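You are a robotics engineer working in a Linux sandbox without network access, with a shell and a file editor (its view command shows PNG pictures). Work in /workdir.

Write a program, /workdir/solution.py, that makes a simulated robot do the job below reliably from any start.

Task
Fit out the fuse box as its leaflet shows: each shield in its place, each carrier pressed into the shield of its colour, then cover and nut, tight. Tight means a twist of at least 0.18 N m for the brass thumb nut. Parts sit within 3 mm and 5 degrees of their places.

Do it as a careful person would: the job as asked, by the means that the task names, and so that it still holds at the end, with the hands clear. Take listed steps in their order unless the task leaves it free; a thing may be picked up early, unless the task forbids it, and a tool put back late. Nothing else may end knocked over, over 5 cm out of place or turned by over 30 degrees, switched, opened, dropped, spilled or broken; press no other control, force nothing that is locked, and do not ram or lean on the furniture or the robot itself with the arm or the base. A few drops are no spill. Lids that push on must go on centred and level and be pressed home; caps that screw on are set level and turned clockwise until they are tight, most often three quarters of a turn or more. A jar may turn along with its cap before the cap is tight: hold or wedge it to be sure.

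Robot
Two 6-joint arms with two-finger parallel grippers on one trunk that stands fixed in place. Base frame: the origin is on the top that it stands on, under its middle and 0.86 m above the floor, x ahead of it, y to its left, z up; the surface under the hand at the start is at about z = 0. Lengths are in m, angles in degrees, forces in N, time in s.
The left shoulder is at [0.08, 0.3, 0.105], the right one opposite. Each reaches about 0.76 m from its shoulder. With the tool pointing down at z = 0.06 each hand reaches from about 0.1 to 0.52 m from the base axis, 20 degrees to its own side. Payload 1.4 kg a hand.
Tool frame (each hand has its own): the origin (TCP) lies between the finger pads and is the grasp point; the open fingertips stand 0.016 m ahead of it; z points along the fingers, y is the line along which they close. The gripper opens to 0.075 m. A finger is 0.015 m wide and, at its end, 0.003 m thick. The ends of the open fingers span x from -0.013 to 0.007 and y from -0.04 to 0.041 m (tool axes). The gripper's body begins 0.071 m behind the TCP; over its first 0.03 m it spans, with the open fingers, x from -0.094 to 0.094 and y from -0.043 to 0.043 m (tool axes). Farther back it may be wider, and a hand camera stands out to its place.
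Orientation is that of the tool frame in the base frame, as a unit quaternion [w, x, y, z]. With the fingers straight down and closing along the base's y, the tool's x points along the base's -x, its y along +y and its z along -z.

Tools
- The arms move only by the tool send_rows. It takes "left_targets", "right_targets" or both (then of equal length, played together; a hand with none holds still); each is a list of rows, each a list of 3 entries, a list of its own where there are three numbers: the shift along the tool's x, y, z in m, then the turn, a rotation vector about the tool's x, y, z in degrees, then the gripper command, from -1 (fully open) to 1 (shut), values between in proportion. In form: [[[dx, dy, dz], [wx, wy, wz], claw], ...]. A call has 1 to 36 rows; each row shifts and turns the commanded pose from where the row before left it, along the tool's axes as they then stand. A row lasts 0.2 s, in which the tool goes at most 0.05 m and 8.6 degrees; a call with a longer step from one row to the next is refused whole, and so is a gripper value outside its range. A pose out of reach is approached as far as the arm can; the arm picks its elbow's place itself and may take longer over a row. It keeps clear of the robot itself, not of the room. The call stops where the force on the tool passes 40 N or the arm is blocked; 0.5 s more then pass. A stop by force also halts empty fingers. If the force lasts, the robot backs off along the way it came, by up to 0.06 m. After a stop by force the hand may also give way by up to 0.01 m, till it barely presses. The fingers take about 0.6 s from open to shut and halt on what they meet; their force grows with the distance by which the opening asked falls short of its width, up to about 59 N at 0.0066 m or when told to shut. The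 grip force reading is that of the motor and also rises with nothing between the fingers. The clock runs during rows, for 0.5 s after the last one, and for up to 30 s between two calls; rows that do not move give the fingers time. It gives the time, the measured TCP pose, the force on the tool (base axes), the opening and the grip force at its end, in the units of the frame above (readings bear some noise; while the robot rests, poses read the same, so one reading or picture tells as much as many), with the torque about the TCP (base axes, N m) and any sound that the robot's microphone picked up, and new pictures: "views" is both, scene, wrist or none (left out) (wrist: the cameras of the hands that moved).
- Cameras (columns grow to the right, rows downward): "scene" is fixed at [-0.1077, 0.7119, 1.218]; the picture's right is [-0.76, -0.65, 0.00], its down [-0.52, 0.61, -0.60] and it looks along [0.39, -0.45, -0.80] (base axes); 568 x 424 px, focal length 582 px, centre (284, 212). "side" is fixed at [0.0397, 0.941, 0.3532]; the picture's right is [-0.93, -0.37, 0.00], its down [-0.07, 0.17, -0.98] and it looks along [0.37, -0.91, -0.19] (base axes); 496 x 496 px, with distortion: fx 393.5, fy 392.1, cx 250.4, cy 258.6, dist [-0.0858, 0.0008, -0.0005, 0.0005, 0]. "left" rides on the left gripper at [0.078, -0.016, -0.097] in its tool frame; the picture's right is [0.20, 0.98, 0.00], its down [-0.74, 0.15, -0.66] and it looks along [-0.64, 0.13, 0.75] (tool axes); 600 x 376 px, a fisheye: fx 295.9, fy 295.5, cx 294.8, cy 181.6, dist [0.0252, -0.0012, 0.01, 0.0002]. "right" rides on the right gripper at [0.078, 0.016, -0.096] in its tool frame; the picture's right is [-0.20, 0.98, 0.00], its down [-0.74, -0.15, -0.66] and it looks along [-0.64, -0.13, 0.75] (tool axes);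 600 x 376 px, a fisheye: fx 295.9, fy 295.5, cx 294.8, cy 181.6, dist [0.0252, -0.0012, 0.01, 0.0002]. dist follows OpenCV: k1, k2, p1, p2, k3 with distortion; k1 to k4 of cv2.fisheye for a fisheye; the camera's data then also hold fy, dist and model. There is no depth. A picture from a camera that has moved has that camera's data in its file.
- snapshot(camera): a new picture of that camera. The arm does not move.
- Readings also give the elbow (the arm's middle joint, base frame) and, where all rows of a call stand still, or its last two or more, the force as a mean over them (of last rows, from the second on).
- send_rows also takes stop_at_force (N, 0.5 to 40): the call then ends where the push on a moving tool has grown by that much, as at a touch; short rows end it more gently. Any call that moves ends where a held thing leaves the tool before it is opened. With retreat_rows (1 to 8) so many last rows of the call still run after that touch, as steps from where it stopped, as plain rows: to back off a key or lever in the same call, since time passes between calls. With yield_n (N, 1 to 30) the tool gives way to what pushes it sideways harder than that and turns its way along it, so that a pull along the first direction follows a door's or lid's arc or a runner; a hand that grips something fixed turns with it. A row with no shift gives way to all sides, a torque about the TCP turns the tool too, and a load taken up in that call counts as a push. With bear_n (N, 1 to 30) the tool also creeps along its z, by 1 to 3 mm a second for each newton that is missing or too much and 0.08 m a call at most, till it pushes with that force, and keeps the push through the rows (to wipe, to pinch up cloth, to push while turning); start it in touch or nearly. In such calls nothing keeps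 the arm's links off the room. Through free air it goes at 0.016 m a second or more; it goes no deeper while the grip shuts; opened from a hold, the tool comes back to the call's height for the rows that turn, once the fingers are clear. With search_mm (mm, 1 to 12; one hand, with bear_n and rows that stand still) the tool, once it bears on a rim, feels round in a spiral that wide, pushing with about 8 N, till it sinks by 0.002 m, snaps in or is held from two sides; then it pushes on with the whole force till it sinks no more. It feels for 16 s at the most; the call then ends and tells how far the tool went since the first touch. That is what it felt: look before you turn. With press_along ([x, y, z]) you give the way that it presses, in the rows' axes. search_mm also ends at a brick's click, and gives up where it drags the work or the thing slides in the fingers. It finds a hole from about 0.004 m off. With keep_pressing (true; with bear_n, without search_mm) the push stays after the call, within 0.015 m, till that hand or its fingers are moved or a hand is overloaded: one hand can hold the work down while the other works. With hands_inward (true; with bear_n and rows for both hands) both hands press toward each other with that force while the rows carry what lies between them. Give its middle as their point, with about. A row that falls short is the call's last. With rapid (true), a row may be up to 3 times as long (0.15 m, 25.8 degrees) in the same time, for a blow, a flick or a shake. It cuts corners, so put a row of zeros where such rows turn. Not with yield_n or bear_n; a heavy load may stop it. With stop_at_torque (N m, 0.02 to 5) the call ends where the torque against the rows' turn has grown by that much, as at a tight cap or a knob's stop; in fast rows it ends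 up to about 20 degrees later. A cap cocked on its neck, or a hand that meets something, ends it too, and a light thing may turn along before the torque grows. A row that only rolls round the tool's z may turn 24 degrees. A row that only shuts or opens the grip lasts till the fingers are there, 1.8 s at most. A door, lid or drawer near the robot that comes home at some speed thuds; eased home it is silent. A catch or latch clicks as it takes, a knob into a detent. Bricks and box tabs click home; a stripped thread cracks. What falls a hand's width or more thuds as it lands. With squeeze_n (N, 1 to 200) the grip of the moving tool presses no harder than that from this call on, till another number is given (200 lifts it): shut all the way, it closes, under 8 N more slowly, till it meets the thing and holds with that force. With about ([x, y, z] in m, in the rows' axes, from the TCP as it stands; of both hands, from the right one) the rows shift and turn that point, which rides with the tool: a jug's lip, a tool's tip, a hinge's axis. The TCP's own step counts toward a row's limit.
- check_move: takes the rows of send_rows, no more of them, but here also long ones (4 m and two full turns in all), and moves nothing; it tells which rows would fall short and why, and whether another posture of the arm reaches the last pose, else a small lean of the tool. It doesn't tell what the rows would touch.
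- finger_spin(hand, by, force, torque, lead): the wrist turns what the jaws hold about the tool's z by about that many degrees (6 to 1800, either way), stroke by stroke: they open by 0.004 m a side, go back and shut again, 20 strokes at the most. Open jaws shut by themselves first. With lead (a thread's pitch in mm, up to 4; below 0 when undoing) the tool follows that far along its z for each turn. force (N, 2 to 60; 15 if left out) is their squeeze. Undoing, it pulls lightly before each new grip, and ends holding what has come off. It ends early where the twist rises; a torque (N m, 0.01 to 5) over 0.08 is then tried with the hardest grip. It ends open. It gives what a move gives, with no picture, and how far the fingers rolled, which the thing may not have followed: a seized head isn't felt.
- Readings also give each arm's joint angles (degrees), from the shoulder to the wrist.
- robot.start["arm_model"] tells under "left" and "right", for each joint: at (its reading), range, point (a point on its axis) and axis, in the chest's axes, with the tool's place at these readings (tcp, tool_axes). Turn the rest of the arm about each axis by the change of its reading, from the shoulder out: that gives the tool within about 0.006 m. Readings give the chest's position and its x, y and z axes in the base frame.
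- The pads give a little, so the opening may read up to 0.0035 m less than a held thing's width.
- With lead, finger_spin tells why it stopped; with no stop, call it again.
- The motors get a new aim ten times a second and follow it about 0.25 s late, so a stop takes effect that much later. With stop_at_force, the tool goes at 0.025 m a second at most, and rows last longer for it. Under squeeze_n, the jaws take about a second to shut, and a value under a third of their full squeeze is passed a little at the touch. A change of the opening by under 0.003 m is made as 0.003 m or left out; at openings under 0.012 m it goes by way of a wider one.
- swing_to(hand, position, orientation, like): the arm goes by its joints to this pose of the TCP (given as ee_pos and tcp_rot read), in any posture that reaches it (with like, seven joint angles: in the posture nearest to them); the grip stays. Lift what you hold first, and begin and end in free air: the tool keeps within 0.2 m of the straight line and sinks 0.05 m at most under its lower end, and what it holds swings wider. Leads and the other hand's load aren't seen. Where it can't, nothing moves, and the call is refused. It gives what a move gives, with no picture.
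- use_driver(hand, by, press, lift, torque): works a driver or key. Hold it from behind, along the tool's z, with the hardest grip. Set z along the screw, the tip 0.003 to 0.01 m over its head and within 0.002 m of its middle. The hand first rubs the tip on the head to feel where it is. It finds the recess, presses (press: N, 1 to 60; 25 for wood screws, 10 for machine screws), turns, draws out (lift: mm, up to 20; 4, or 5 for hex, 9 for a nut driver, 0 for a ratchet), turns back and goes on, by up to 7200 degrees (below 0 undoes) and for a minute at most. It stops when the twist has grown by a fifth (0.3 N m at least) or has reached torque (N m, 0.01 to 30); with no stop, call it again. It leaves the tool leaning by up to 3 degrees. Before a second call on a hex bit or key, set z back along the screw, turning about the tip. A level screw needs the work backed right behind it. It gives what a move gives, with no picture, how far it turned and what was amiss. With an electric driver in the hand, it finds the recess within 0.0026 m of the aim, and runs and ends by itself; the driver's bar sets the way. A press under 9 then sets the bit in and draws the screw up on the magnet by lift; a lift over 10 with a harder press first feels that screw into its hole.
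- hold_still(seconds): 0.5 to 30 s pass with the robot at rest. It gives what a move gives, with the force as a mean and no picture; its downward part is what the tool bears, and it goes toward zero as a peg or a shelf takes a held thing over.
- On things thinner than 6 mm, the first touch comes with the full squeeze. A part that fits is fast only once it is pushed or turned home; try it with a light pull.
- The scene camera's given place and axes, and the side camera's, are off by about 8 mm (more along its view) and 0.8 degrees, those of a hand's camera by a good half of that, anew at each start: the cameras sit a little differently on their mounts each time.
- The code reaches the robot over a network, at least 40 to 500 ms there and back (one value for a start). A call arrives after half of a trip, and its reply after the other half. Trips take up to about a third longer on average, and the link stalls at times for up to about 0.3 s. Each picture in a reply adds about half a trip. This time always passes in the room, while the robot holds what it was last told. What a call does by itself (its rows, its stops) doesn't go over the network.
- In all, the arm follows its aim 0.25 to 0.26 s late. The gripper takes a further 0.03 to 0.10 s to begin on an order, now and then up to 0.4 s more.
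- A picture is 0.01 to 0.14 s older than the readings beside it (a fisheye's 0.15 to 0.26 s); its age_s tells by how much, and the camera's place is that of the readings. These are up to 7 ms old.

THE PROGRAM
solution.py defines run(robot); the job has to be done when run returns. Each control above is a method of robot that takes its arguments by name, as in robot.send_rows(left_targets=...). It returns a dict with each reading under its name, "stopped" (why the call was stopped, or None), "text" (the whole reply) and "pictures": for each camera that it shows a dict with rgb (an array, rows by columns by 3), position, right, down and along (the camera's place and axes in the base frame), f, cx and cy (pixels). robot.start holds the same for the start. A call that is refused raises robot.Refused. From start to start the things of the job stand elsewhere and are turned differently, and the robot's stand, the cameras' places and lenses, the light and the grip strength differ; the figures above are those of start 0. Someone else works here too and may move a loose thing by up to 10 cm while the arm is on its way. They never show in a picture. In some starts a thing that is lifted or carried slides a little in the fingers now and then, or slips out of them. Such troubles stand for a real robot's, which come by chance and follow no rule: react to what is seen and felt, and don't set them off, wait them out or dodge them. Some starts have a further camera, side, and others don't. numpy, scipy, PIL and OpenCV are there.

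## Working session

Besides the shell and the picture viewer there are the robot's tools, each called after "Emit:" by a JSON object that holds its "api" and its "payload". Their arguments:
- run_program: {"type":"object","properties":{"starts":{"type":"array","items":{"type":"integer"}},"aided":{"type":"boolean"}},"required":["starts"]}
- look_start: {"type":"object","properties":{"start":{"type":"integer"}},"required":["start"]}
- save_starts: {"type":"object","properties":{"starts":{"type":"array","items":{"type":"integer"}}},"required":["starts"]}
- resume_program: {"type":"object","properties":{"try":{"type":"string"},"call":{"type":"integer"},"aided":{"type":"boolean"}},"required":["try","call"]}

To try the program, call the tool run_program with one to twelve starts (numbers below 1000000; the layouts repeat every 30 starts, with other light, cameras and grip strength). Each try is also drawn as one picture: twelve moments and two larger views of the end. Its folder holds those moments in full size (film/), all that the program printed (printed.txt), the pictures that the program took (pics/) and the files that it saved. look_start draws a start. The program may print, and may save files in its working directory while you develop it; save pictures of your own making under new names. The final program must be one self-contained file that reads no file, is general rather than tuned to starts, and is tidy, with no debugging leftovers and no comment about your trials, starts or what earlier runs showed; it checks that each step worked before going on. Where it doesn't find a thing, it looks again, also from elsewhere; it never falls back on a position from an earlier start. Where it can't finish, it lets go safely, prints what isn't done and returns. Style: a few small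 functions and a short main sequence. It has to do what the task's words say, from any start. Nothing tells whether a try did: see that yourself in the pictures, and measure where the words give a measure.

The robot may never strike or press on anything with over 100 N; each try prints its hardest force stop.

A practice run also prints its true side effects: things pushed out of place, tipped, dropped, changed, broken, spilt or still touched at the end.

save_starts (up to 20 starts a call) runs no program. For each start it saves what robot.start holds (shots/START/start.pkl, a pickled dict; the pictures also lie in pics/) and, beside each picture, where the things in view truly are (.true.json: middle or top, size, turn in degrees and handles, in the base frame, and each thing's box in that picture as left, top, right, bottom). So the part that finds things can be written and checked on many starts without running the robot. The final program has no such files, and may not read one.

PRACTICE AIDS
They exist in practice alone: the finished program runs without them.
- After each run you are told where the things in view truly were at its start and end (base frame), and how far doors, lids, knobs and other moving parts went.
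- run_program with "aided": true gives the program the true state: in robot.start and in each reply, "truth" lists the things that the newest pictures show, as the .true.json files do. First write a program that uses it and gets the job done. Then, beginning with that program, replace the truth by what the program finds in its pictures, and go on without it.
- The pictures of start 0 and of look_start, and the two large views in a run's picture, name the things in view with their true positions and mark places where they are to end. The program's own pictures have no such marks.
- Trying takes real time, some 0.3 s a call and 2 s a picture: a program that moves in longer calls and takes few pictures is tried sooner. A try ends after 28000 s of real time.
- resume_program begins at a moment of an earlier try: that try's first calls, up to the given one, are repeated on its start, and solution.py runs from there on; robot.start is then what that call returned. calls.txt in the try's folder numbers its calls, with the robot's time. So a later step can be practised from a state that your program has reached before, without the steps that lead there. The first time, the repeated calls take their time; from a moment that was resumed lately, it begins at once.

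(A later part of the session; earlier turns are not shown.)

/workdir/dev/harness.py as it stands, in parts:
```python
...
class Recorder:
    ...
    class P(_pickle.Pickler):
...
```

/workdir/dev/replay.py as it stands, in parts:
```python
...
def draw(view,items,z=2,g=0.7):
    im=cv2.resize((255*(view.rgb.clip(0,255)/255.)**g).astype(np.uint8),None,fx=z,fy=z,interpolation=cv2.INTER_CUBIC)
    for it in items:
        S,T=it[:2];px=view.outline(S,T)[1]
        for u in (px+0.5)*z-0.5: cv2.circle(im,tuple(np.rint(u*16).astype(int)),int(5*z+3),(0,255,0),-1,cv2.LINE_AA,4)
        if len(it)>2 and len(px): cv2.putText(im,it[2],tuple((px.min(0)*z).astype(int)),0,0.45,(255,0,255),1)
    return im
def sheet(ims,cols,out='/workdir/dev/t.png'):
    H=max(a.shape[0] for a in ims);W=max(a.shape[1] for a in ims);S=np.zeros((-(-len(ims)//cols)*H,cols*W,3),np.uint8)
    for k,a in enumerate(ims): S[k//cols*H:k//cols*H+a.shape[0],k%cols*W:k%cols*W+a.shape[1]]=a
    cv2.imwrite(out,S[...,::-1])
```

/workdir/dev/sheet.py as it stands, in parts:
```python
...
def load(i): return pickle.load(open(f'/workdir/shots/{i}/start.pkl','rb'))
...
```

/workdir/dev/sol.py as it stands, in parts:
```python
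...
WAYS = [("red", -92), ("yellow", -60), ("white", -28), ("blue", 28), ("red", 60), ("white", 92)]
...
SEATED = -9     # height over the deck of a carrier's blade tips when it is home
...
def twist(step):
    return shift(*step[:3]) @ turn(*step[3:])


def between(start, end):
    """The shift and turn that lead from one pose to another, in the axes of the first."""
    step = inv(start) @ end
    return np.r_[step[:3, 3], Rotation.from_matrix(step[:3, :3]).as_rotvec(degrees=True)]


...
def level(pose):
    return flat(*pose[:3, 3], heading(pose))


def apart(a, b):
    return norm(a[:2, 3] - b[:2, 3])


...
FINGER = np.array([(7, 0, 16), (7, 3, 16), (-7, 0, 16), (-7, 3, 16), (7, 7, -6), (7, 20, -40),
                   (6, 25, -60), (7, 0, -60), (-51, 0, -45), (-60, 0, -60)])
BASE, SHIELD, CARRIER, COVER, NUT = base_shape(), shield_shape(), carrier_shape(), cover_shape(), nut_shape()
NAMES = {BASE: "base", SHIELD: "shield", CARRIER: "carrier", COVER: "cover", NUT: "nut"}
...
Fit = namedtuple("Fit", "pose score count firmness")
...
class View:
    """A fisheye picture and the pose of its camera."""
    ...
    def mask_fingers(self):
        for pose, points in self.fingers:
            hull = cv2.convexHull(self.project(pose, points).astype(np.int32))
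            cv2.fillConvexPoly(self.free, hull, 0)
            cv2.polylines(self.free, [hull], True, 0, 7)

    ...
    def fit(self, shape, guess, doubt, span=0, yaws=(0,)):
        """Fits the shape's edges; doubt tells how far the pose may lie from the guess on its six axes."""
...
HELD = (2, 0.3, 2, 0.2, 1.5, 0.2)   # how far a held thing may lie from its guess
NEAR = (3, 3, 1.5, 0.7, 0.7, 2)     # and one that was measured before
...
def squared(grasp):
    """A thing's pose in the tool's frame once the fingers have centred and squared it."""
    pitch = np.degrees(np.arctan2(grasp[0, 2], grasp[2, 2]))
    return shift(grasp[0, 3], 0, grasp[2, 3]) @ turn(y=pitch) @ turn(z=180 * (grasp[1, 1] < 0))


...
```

```bash
cd /workdir/dev; cat > data.py <<'E'
from common import *
import glob,re,collections
SH={n:S for S,n in NAMES.items()}
def entries(pat='*'):
    for f in sorted(glob.glob(f'/workdir/dev/data/{pat}.pkl')):
        yield from pickle.load(open(f,'rb'))
def view_of(d,mask=True):
    v=View({**d['pic'],'rgb':cv2.imread(d['pic']['file'])[...,::-1].copy()},d['cam']);v.free[-45:]=0
    v.fingers=[(d['tool'],(FINGER+(0,d['width']/2,0))*(1,k,1)) for k in(-1,1)]
    if mask: v.mask_fingers()
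    return v
def blockers(d,i,near=170):
    return [(SH[n],P) for j,(n,c,P) in enumerate(d['things']) if j!=i and apart(P,d['things'][i][2] if i!=d['load'] else d['held'])<near]
def rel_of(d):
    for n in d.get('notes',[]):
        if n[0]=='rel' and 'unseen' not in n[2] and n[2]:
            return n[1],np.array(re.findall(r'\[(.*)\]',n[2])[0].split(),float)
E
cat > t30.py <<'E'
from data import *
res=collections.defaultdict(list);prev=None
for d in entries():
    if d['load'] is None: prev=None;continue
    n,c,_=d['things'][d['load']];S=SH[n];r=rel_of(d)
    first=prev is None
    if first: g0=d['grasp']
    prev=d
    if r is None: continue
    seat=d['held']@inv(twist(r[0]));T=r[1]
    guess=d['tool']@squared(d['grasp']);g00=d['tool']@squared(g0)
    out={'pre':Fit(g00,0,0,0),'cur':Fit(d['held'],0,0,0)}
    v=view_of(d,False);out['plain']=v.fit(S,g00,HELD)
    v.blockers=blockers(d,d['load']);out['block']=v.fit(S,g00,HELD)
    out['sweep']=v.fit(S,g00,HELD,6)
    out['tight']=v.fit(S,g00,(1,.3,1,.2,1,.2),6)
    v.mask_fingers();out['mask']=v.fit(S,g00,HELD,6)
    for k,f in out.items():
        e=between(seat,f.pose);res[n+' '+d['side'],k].append([*(e[:3]-T[:3]),e[4],f.score*10,first])
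for (n,k),a in res.items():
    a=np.array(a);a=a[a[:,5]==0][:,:5] if (a[:,5]==0).any() else a[:,:5]
    print('%-14s %-6s %3d'%(n,k,len(a)),'mean',a.mean(0),'std',a.std(0),'worst x',a[:,0].min().round(1),a[:,0].max().round(1),'min score',a[:,4].min().round(1))
E
python3 t30.py
```

```text
shield left    pre     70 mean [-0.3  0.2 -0.7 -0.2  0. ] std [0.8 0.6 1.2 0.9 0. ] worst x -2.0 2.1 min score 0.0
shield left    cur     70 mean [ 0.6  0.3 -0.8 -0.1  0. ] std [0.7 0.5 0.6 0.9 0. ] worst x -1.4 3.8 min score 0.0
shield left    plain   70 mean [ 0.3  0.3 -0.8 -0.1  4.9] std [1.3 0.5 0.7 0.9 1.1] worst x -6.2 1.8 min score 1.4
shield left    block   70 mean [ 0.3  0.3 -0.8 -0.1  5. ] std [1.2 0.5 0.7 0.9 1.1] worst x -5.3 1.7 min score 1.4
shield left    sweep   70 mean [ 0.5  0.3 -0.7 -0.2  5.2] std [0.6 0.5 0.6 0.9 0.8] worst x -1.4 1.7 min score 3.2
shield left    tight   70 mean [ 0.4  0.2 -0.6 -0.1  5. ] std [0.6 0.5 0.7 0.9 0.9] worst x -1.7 1.5 min score 3.1
shield left    mask    70 mean [ 0.7  0.3 -0.9 -0.2  5.3] std [0.6 0.6 0.8 0.9 0.7] worst x -1.4 1.8 min score 3.3
carrier right  pre     30 mean [-0.1  0.1  0.7  0.   0. ] std [1.  0.8 0.8 0.4 0. ] worst x -2.1 2.1 min score 0.0
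carrier right  cur     30 mean [-0.1  0.1  0.4 -0.3  0. ] std [0.6 0.8 0.5 0.3 0. ] worst x -1.3 1.3 min score 0.0
carrier right  plain   30 mean [-0.1  0.1  0.5 -0.2  5.2] std [0.6 0.8 0.5 0.3 0.3] worst x -1.3 1.3 min score 4.6
carrier right  block   30 mean [-0.1  0.1  0.5 -0.2  5.2] std [0.6 0.8 0.5 0.3 0.3] worst x -1.3 1.3 min score 4.6
carrier right  sweep   30 mean [-0.1  0.1  0.4 -0.2  5.2] std [0.6 0.8 0.5 0.3 0.3] worst x -1.3 1.3 min score 4.6
carrier right  tight   30 mean [-0.1  0.1  0.6 -0.1  5. ] std [0.7 0.8 0.5 0.3 0.3] worst x -1.4 2.0 min score 4.3
carrier right  mask    30 mean [-0.1  0.2  0.5 -0.3  6.7] std [0.6 0.8 0.5 0.3 0.4] worst x -1.3 1.4 min score 5.9
carrier left   pre     25 mean [-0.2  0.1  1.4 -0.1  0. ] std [1.  0.6 1.  0.2 0. ] worst x -2.8 1.5 min score 0.0
carrier left   cur     25 mean [0.5 0.1 0.6 0.  0. ] std [0.6 0.6 0.6 0.2 0. ] worst x -0.6 1.7 min score 0.0
carrier left   plain   25 mean [ 0.4  0.1  0.7 -0.   5.2] std [0.6 0.6 0.7 0.2 0.4] worst x -0.6 1.7 min score 4.5
carrier left   block   25 mean [ 0.4  0.1  0.7 -0.   5.2] std [0.6 0.6 0.7 0.2 0.4] worst x -0.6 1.7 min score 4.5
carrier left   sweep   25 mean [ 0.4  0.1  0.7 -0.   5.2] std [0.6 0.6 0.7 0.2 0.4] worst x -0.6 1.7 min score 4.4
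carrier left   tight   25 mean [ 0.3  0.   1.  -0.   5. ] std [0.7 0.6 0.7 0.2 0.4] worst x -0.9 1.6 min score 4.0
carrier left   mask    25 mean [0.5 0.1 0.7 0.  6.4] std [0.6 0.6 0.7 0.2 0.6] worst x -0.5 1.7 min score 5.1
cover left     pre     16 mean [ 3.1  0.2  0.4 -0.7  0. ] std [2.1 0.4 0.5 0.4 0. ] worst x -2.0 5.1 min score 0.0
cover left     cur     16 mean [3.7 0.1 0.3 0.  0. ] std [2.3 0.4 0.5 0.1 0. ] worst x -2.0 5.7 min score 0.0
cover left     plain   16 mean [3.7 0.1 0.4 0.  6. ] std [2.3 0.4 0.5 0.1 0.2] worst x -2.0 5.6 min score 5.7
cover left     block   16 mean [3.7 0.1 0.4 0.  6. ] std [2.3 0.4 0.5 0.1 0.2] worst x -2.0 5.6 min score 5.7
cover left     sweep   16 mean [3.7 0.1 0.4 0.  6. ] std [2.3 0.4 0.5 0.1 0.2] worst x -2.0 5.6 min score 5.7
cover left     tight   16 mean [3.6 0.1 0.4 0.  6. ] std [2.2 0.4 0.5 0.1 0.2] worst x -1.9 5.6 min score 5.7
cover left     mask    16 mean [3.6 0.1 0.4 0.  6.1] std [2.3 0.4 0.5 0.1 0.2] worst x -2.0 5.7 min score 5.7
nut left       pre      2 mean [-0.9  0.3  0.4  0.1  0. ] std [0.3 0.4 0.3 0.1 0. ] worst x -1.2 -0.7 min score 0.0
nut left       cur      2 mean [-1.   0.3  0.3  0.2  0. ] std [0.3 0.4 0.  0.2 0. ] worst x -1.4 -0.7 min score 0.0
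nut left       plain    2 mean [-1.   0.3  0.3  0.2  5.1] std [0.3 0.4 0.1 0.1 0. ] worst x -1.3 -0.7 min score 5.0
nut left       block    2 mean [-1.   0.3  0.3  0.2  5.1] std [0.3 0.4 0.1 0.1 0. ] worst x -1.3 -0.7 min score 5.0
nut left       sweep    2 mean [-1.   0.3  0.3  0.2  5.1] std [0.3 0.4 0.1 0.1 0. ] worst x -1.3 -0.7 min score 5.0
nut left       tight    2 mean [-1.   0.3  0.3  0.1  5.1] std [0.3 0.4 0.1 0.  0.1] worst x -1.3 -0.8 min score 5.0
nut left       mask     2 mean [-1.1  0.3  0.4  0.2  5.7] std [0.2 0.4 0.2 0.1 0.3] worst x -1.3 -0.9 min score 5.4
```

```bash
cd /workdir/dev; grep -A6 -E "held (cover|nut)" ../runs/024_start{124,125,139,142}/notes.txt | grep " rel " | cut -c14-120 | head -14; cat > t31.py <<'E'
from data import *
import copy
def joined(parts):
    S=copy.copy(BASE)
    for shape,at,w in parts:
        S.boxes=np.vstack([S.boxes,shape.boxes+at])
        if w:
            e=shape.edges.copy();e[:,:3]+=at;e[:,10]*=w;S.edges=np.vstack([S.edges,e])
    return S
C=joined([(SHIELD,(x,0,0),0) for _,x in WAYS]+[(CARRIER,(x,0,SEATED),1) for _,x in WAYS])
CC=joined([(COVER,(0,0,0),1)])
ims=[]
for d in entries():
    on=[(n,P) for n,c,P in d['things'] if P[2,3]>20 and n!='base']
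    for e in d['refits']:
        if d['things'][e['thing']][0]=='base' and sum(n=='carrier' for n,_ in on)==6 and d['call']<548:
            cov=any(n=='cover' and P[2,3]<45 for n,P in on) and (d['load'] is None or d['things'][d['load']][0]=='nut')
            v=view_of(d);v.blockers=[(SH[d['things'][d['load']][0]],d['held'])] if d['load'] is not None else []
            S=CC if cov else C
            f=v.fit(S,level(e['guess']),NEAR,12,(-2,0,2))
            print(d['run'],d['call'],'cover on' if cov else '','holding' if d['load'] is not None else '','%.2f'%f.score,f.count,between(e['result'],f.pose),'sigma',np.sqrt(np.diag(inv(f.firmness+np.diag(1/np.square(NEAR)))))[:3])
            if d['run'].endswith('139'): ims.append(draw(v,[(S,f.pose)])[:640,240:1000])
sheet([cv2.resize(a,None,fx=.6,fy=.6,interpolation=cv2.INTER_AREA) for a in ims],3)
E
python3 t31.py
```

```text
tart124/notes.txt-[497]    rel [ 1.3 -0.9 56.8  0.4  0.1 -0.4] TRUE [ 2.4 -1.3 56.  -0.   1. ]
tart124/notes.txt-[500]    rel [-0.2 -0.8 45.8 -0.   0.1  0.1] TRUE [ 0.4 -1.4 45.  -0.   0. ]
tart124/notes.txt-[548]    rel [ 0.3 -1.2 26.6  0.3 -0.1 -0. ] TRUE [ 1.4 -2.3 26.5  3.   1. ]
tart124/notes.txt-[551]    rel [ 0.6 -0.4 15.8 -0.   0.4  0.2] TRUE [ 1.3 -0.3 15.5  3.   1. ]
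tart125/notes.txt-[497]    rel [ 1.4 -1.6 56.8  0.4 -0.1 -0.3] TRUE [ 2.  -2.2 56.   0.   0. ]
tart125/notes.txt-[500]    rel [-0.3 -0.1 46.2  0.   0.1  0.1] TRUE [-0.1 -0.4 46.   0.   0. ]
tart125/notes.txt-[548]    rel [ 0.2 -2.4 25.4 -0.2  0.4  0.1] TRUE [ 0.  -2.4 25.5  0.   0. ]
tart125/notes.txt-[551]    rel [-0.9 -0.6 16.7 -0.2  0.   0.1] TRUE [-1.1 -0.4 17.5  0.   0. ]
tart139/notes.txt-[483]    rel [ 1.9 -1.3 55.8 -0.2 -0.   0.1] TRUE [ 3.4 -1.7 54.   0.   0. ]
tart139/notes.txt-[486]    rel [ 0.5 -0.7 46.2 -0.1 -0.2  0. ] TRUE [ 2.5 -1.6 45.   0.   0. ]
tart139/notes.txt-[542]    rel [-0.8 -1.7 26.1  0.   0.  -0.1] TRUE [ 0.3 -2.4 25.5  0.   1. ]
tart139/notes.txt-[545]    rel [-0.9 -0.7 15.8 -0.1 -0.  -0.2] TRUE [ 0.5 -1.4 15.5  0.   0. ]
tart142/notes.txt-[515]    rel [ 1.2  1.3 54.8  0.6  1.  -0.1] TRUE [-3.   0.4 53.  -0.   1. ]
tart142/notes.txt-[518]    rel [-0.7 -0.8 45.8 -0.2  0.2 -0.1] TRUE [-5.9 -0.8 45.  -0.   1. ]
024_start124 484   0.56 417 [ 0.3  0.1  0.7  0.1  0.2 -0.2] sigma [0.2 0.1 0.2]
024_start124 497  holding 0.89 46 [-0.  0. -0. -0. -0.  0.] sigma [3.  0.4 1.5]
024_start124 500  holding 0.87 44 [-0.  0. -0. -0. -0.  0.] sigma [3.  0.5 1.5]
024_start124 514 cover on  0.57 180 [ 0.2 -0.   0.2 -0.2  0.1 -0.2] sigma [0.3 0.1 0.3]
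024_start125 484   0.53 387 [ 0.5  0.1 -0.  -0.3  0.2 -0.1] sigma [0.2 0.1 0.2]
024_start125 497  holding 0.87 41 [-0.  0. -0. -0. -0.  0.] sigma [3.  0.4 1.5]
024_start125 500  holding 0.88 40 [ 0. -0. -0. -0. -0.  0.] sigma [3.  0.5 1.5]
024_start125 514 cover on  0.52 173 [-0.2 -0.3 -0.2 -0.2 -0.  -0. ] sigma [0.3 0.1 0.3]
024_start131 490   0.52 302 [-0.3  0.3 -0.1 -0.4 -0.3 -0.2] sigma [0.1 0.2 0.3]
024_start139 470   0.55 433 [ 0.2  0.3 -0.1 -1.3  0.2 -0.1] sigma [0.2 0.1 0.3]
024_start139 483  holding 0.92 49 [ 0.  0. -0. -0.  0. -0.] sigma [3.  0.4 1.5]
024_start139 486  holding 0.88 49 [ 0.  0. -0. -0.  0. -0.] sigma [3.  0.4 1.5]
024_start139 500 cover on  0.55 184 [ 0.1  0.3  1.  -0.2  0.1 -0.2] sigma [0.3 0.1 0.3]
024_start139 542 cover on holding 0.74 157 [-0.2  0.4  0.8 -0.7 -0.  -0.1] sigma [0.3 0.1 0.4]
024_start139 545 cover on holding 0.72 144 [ 0.9  0.4  0.5 -0.7  0.3 -0.2] sigma [1.2 0.1 0.4]
024_start142 486   0.52 427 [-0.8 -0.   0.   0.1 -0.4 -0.1] sigma [0.2 0.1 0.3]
024_start142 502   0.53 422 [ 4.9  0.1  0.1 -0.2 -0.5 -0.1] sigma [0.2 0.1 0.3]
024_start142 515  holding 0.87 51 [-0.  0. -0. -0. -0.  0.] sigma [3.  0.4 1.5]
024_start142 518  holding 0.90 49 [ 0. -0. -0.  0. -0.  0.] sigma [3.  0.5 1.5]
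024_start142 531  holding 0.83 51 [-0.  0. -0.  0.  0. -0.] sigma [3.  0.4 1.5]
024_start142 534  holding 0.90 49 [-0. -0. -0.  0.  0. -0.] sigma [3.  0.5 1.5]
024_start142 547  holding 0.84 49 [ 0.  0. -0. -0.  0. -0.] sigma [3.  0.4 1.5]
```

View /workdir/dev/t.png

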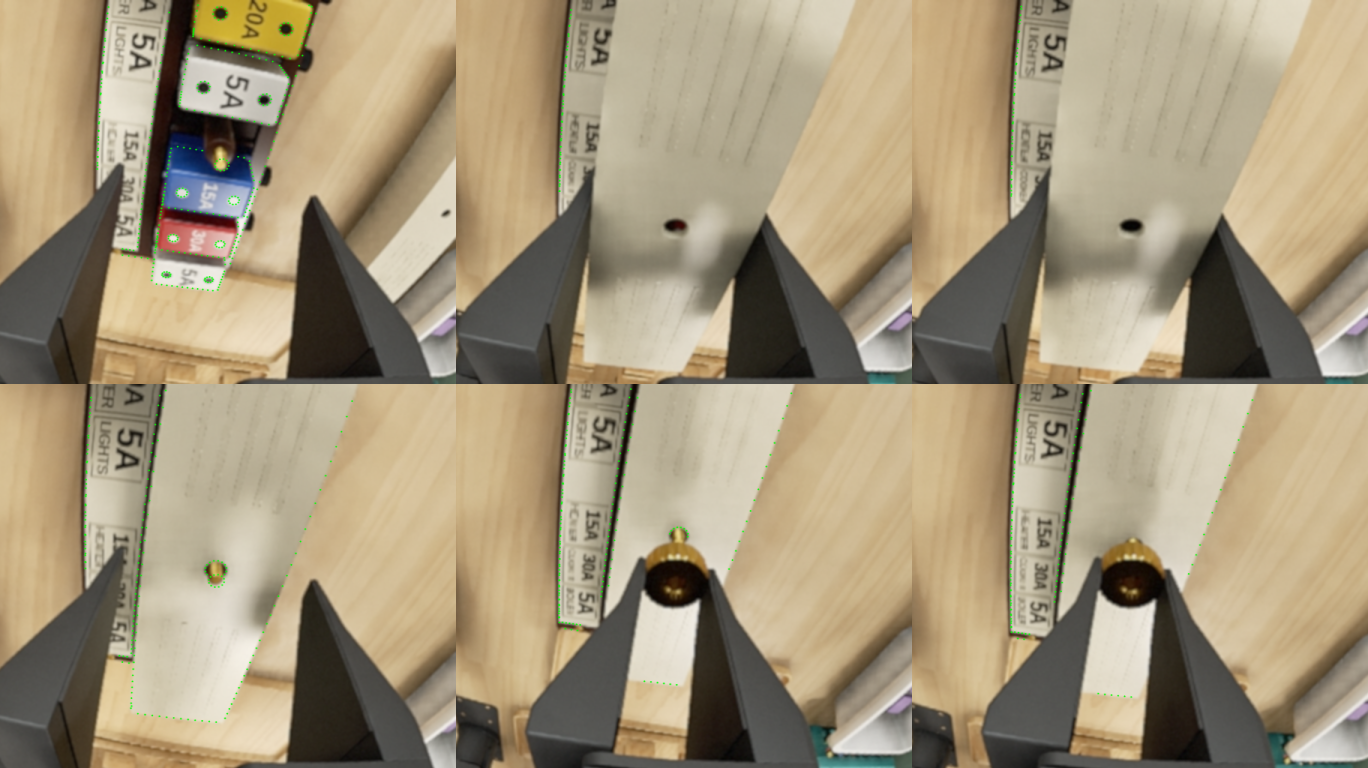

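```bash
cd /workdir; wc -l dev/src/*
```

```text
   89 dev/src/a_poses.py
  123 dev/src/b_shapes.py
  173 dev/src/c_view.py
  213 dev/src/d_arm.py
  113 dev/src/e_survey.py
  246 dev/src/f_steps.py
  151 dev/src/g_job.py
 1108 total
```

```bash
cd /workdir/dev; cat src/a_poses.py src/b_shapes.py
```

```text
"""Fits out the fuse box: six shields, six carriers, the cover and the thumb nut.

Lengths are in mm, angles in degrees, and poses are 4 x 4 matrices. Parts are measured by fitting
their edges to the hand cameras' pictures. The left hand cannot reach the carrier tray, so the right
hand stands each carrier loosely in the last way, and the left hand takes it on from there.
"""
from collections import namedtuple

import cv2
import numpy as np
from numpy.linalg import inv, norm
from scipy.optimize import least_squares
from scipy.spatial.transform import Rotation

# The leaflet: each way's colour and its distance from the stud, left to right, label in front.
WAYS = [("red", -92), ("yellow", -60), ("white", -28), ("blue", 28), ("red", 60), ("white", 92)]
DECK = 36       # height of the base's deck
TRAY = 4        # height of a tray's floor
TIP = 16        # fingertips ahead of the tool's origin
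OPEN = 75       # widest opening of the fingers
SEATED = -9     # height over the deck of a carrier's blade tips when it is home
TIGHT = 0.35    # twist in N m that the nut gets
CLEAR = 100     # height at which things pass over the stud


class Amiss(Exception):
    """A step that went wrong and is worth another try; lost is a thing to look for first."""

    def __init__(self, message, lost=None):
        super().__init__(message)
        self.lost = lost


class Stuck(Exception):
    """A step that cannot be done."""


# ---------------------------------------------------------------- poses

def shift(x=0, y=0, z=0):
    pose = np.eye(4)
    pose[:3, 3] = x, y, z
    return pose


def turn(x=0, y=0, z=0):
    pose = np.eye(4)
    pose[:3, :3] = cv2.Rodrigues(np.radians([x, y, z]))[0]
    return pose


def twist(step):
    return shift(*step[:3]) @ turn(*step[3:])


def between(start, end):
    """The shift and turn that lead from one pose to another, in the axes of the first."""
    step = inv(start) @ end
    return np.r_[step[:3, 3], Rotation.from_matrix(step[:3, :3]).as_rotvec(degrees=True)]


def apply(pose, points):
    return points @ pose[:3, :3].T + pose[:3, 3]


def heading(pose):
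    return np.degrees(np.arctan2(pose[1, 0], pose[0, 0]))


def slant(pose):
    return np.degrees(np.arccos(min(1, pose[2, 2])))


def flat(x, y, z, yaw):
    return shift(x, y, z) @ turn(z=yaw)


def level(pose):
    return flat(*pose[:3, 3], heading(pose))


def apart(a, b):
    return norm(a[:2, 3] - b[:2, 3])


def pointing_down(yaw=0, tilt=0):
    """The tool's orientation; a tilt above zero lowers the camera's side."""
    return turn(z=yaw) @ turn(y=180 - tilt)


# ---------------------------------------------------------------- what the things look like

class Shape:
    """Points on a thing's edges, boxes that may hide them, and a sketch of its top."""

    def __init__(self, size=None, floor=0, sketch=None, mix=(1, 1, 1), cell=1.4, yaws=(0,)):
        self.size, self.floor = size, floor
        self.sketch, self.mix, self.cell, self.yaws = sketch, mix, cell, yaws
        self.edges = np.zeros((0, 12))
        self.boxes = np.zeros((0, 2, 3))

    def point(self, at, along, across, sign=0, weight=1, radius=0):
        """Sign 1: brighter on the side that across points to; -1: darker; 0: either."""
        row = [*at, *along / norm(along), *across / norm(across), sign, weight, radius]
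        self.edges = np.vstack([self.edges, row])

    def line(self, a, b, across, count, **style):
        for at in np.linspace(a, b, count + 2)[1:-1]:
            self.point(at, np.subtract(b, a), np.array(across), **style)

    def rect(self, x, y, z, dx, dy, counts, up=0, **style):
        for k in (-1, 1):
            self.line((x - dx, y + k * dy, z), (x + dx, y + k * dy, z), (0, k, up), counts[0], **style)
            self.line((x + k * dx, y - dy, z), (x + k * dx, y + dy, z), (k, 0, up), counts[1], **style)

    def ring(self, y, z, size, count, **style):
        for angle in np.arange(count) * 2 * np.pi / count:
            out = np.array([np.cos(angle), np.sin(angle), 0])
            self.point(size * out + (0, y, z), np.cross((0, 0, 1), out), out, **style)

    def solid(self, x, y, bottom, top, dx, dy):
        self.boxes = np.vstack([self.boxes, [[[x - dx, y - dy, bottom], [x + dx, y + dy, top]]]])

    def block(self, bottom, counts, **style):
        dx, dy, top = self.size
        self.solid(0, 0, bottom, top, dx, dy)
        self.rect(0, 0, bottom, dx, dy, counts, -1, **style)
        self.rect(0, 0, top, dx, dy, counts, 1, **style)
        for i, j in ((-1, -1), (-1, 1), (1, -1), (1, 1)):
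            self.line((i * dx, j * dy, bottom), (i * dx, j * dy, top), (i, j, 0), counts[2], **style)

    def corners(self):
        dx, dy, top = self.size
        return np.array([(x, y, z) for x in (-dx, dx) for y in (-dy, dy) for z in (0, top)])


def within(x, y, dx, dy):
    return (abs(x) < dx) & (abs(y) < dy)


def base_shape():
    """The origin is on the deck at the stud; x runs along the ways and the label lies at -y."""
    base = Shape((131, 78, 0), DECK, cell=3, yaws=range(-130, -49, 5), sketch=lambda x, y: (
        within(x, y + 50, 114, 15) + 0.5 * ~within(x, y + 14.5, 127, 58), within(x, y + 14.5, 138, 68)))
    base.solid(0, -14.5, -22, 0, 120.9, 50.6)
    base.rect(0, -14.5, 0, 120.8, 50.5, (40, 20), weight=0.5)
    base.rect(0, -50, 0.2, 114, 15.1, (50, 10), sign=-1)
    for k in (-1, 1):
        base.solid(0, k * 25, 0, 4, 110, 0.8)
        for rib in (12, 44, 76, 108):
            base.solid(k * rib, 0, 0, 4, 1, 24)
        for _, x in WAYS:
            base.rect(x, k * 12, 0.1, 1.6, 4.55, (1, 3), sign=1)
            base.rect(x, k * 12, 0.1, 3.7, 4.55, (2, 3), sign=-1, weight=0.6)
    base.solid(0, 0, 0, 41, 7, 7)
    base.solid(0, 0, 0, 52, 3, 3)
    base.ring(0, 52, 3, 12, weight=2)
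    return base


def shield_shape():
    shield = Shape((13, 23, 12), TRAY, yaws=range(-180, 0, 10), sketch=lambda x, y: (
        ~within(x, abs(y) - 12, 2.2, 5.5), within(x, y, 10.5, 20.5)))
    shield.block(0, (6, 10, 2))
    for k in (-1, 1):
        shield.rect(0, k * 12, 12, 2.15, 5.45, (2, 4), sign=1)
    return shield


def carrier_shape():
    carrier = Shape((12, 22, 47), TRAY + 1, yaws=range(-180, 0, 10), sketch=lambda x, y: (
        np.hypot(x, abs(y) - 13.5) > 2.8, within(x, abs(y) - 13.5, 9.5, 6.5)))
    carrier.block(20.6, (8, 12, 6), radius=2.3)
    for k in (-1, 1):
        carrier.ring(k * 13.5, 47, 2.7, 10)
    return carrier


def cover_shape():
    cover = Shape((114.5, 29.3, 44.5), 0, mix=(0, 0, 3), cell=3, yaws=range(-180, 0, 6), sketch=lambda x, y: (
        within(x, y, 114.5, 29.5) & (np.hypot(x, y) > 4), within(x, y, 126, 41)))
    cover.block(0, (40, 12, 8))
    cover.ring(0, 44.5, 4.3, 16, sign=1, weight=2)
    return cover


def nut_shape():
    nut = Shape((12.8, 12.8, 14), TRAY, mix=(1, 0, -3), sketch=lambda x, y: (
        np.hypot(x, y) < 13, (np.hypot(x, y) < 19) & (np.hypot(x, y) > 5)))
    nut.solid(0, 0, 0, 14, 11, 11)
    nut.ring(0, 14, 12.15, 28)
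    nut.ring(0, 14, 3.2, 10, sign=1, weight=0.5)
    return nut


def fingers_shape(opening):
    fingers = Shape()
    for k in (-1, 1):
        y = k * (opening / 2 + 0.4)
        fingers.line((6.9, y + k * 2.8, 14), (6.9, y + k * 6.3, -6), (0, k, 0), 12, sign=1)
        fingers.line((6.9, y + k * 8.2, -14), (6.9, y + k * 19.1, -40), (0, k, 0), 12, sign=1, weight=0.5)
        fingers.line((-6.8, y, 14), (-35.5, y, -25), (-1, 0, 0), 14, sign=1)
        fingers.line((6.9, y + k * 0.7, 15), (6.9, y + k * 1.7, 15), (0, 0, 1), 2, sign=1, weight=2)
        fingers.line((6.9, y, 15), (-6.8, y, 15), (0, 0, 1), 3, sign=1)
    return fingers


FINGER = np.array([(7, 0, 16), (7, 3, 16), (-7, 0, 16), (-7, 3, 16), (7, 7, -6), (7, 20, -40),
                   (6, 25, -60), (7, 0, -60), (-51, 0, -45), (-60, 0, -60)])
BASE, SHIELD, CARRIER, COVER, NUT = base_shape(), shield_shape(), carrier_shape(), cover_shape(), nut_shape()
NAMES = {BASE: "base", SHIELD: "shield", CARRIER: "carrier", COVER: "cover", NUT: "nut"}
```

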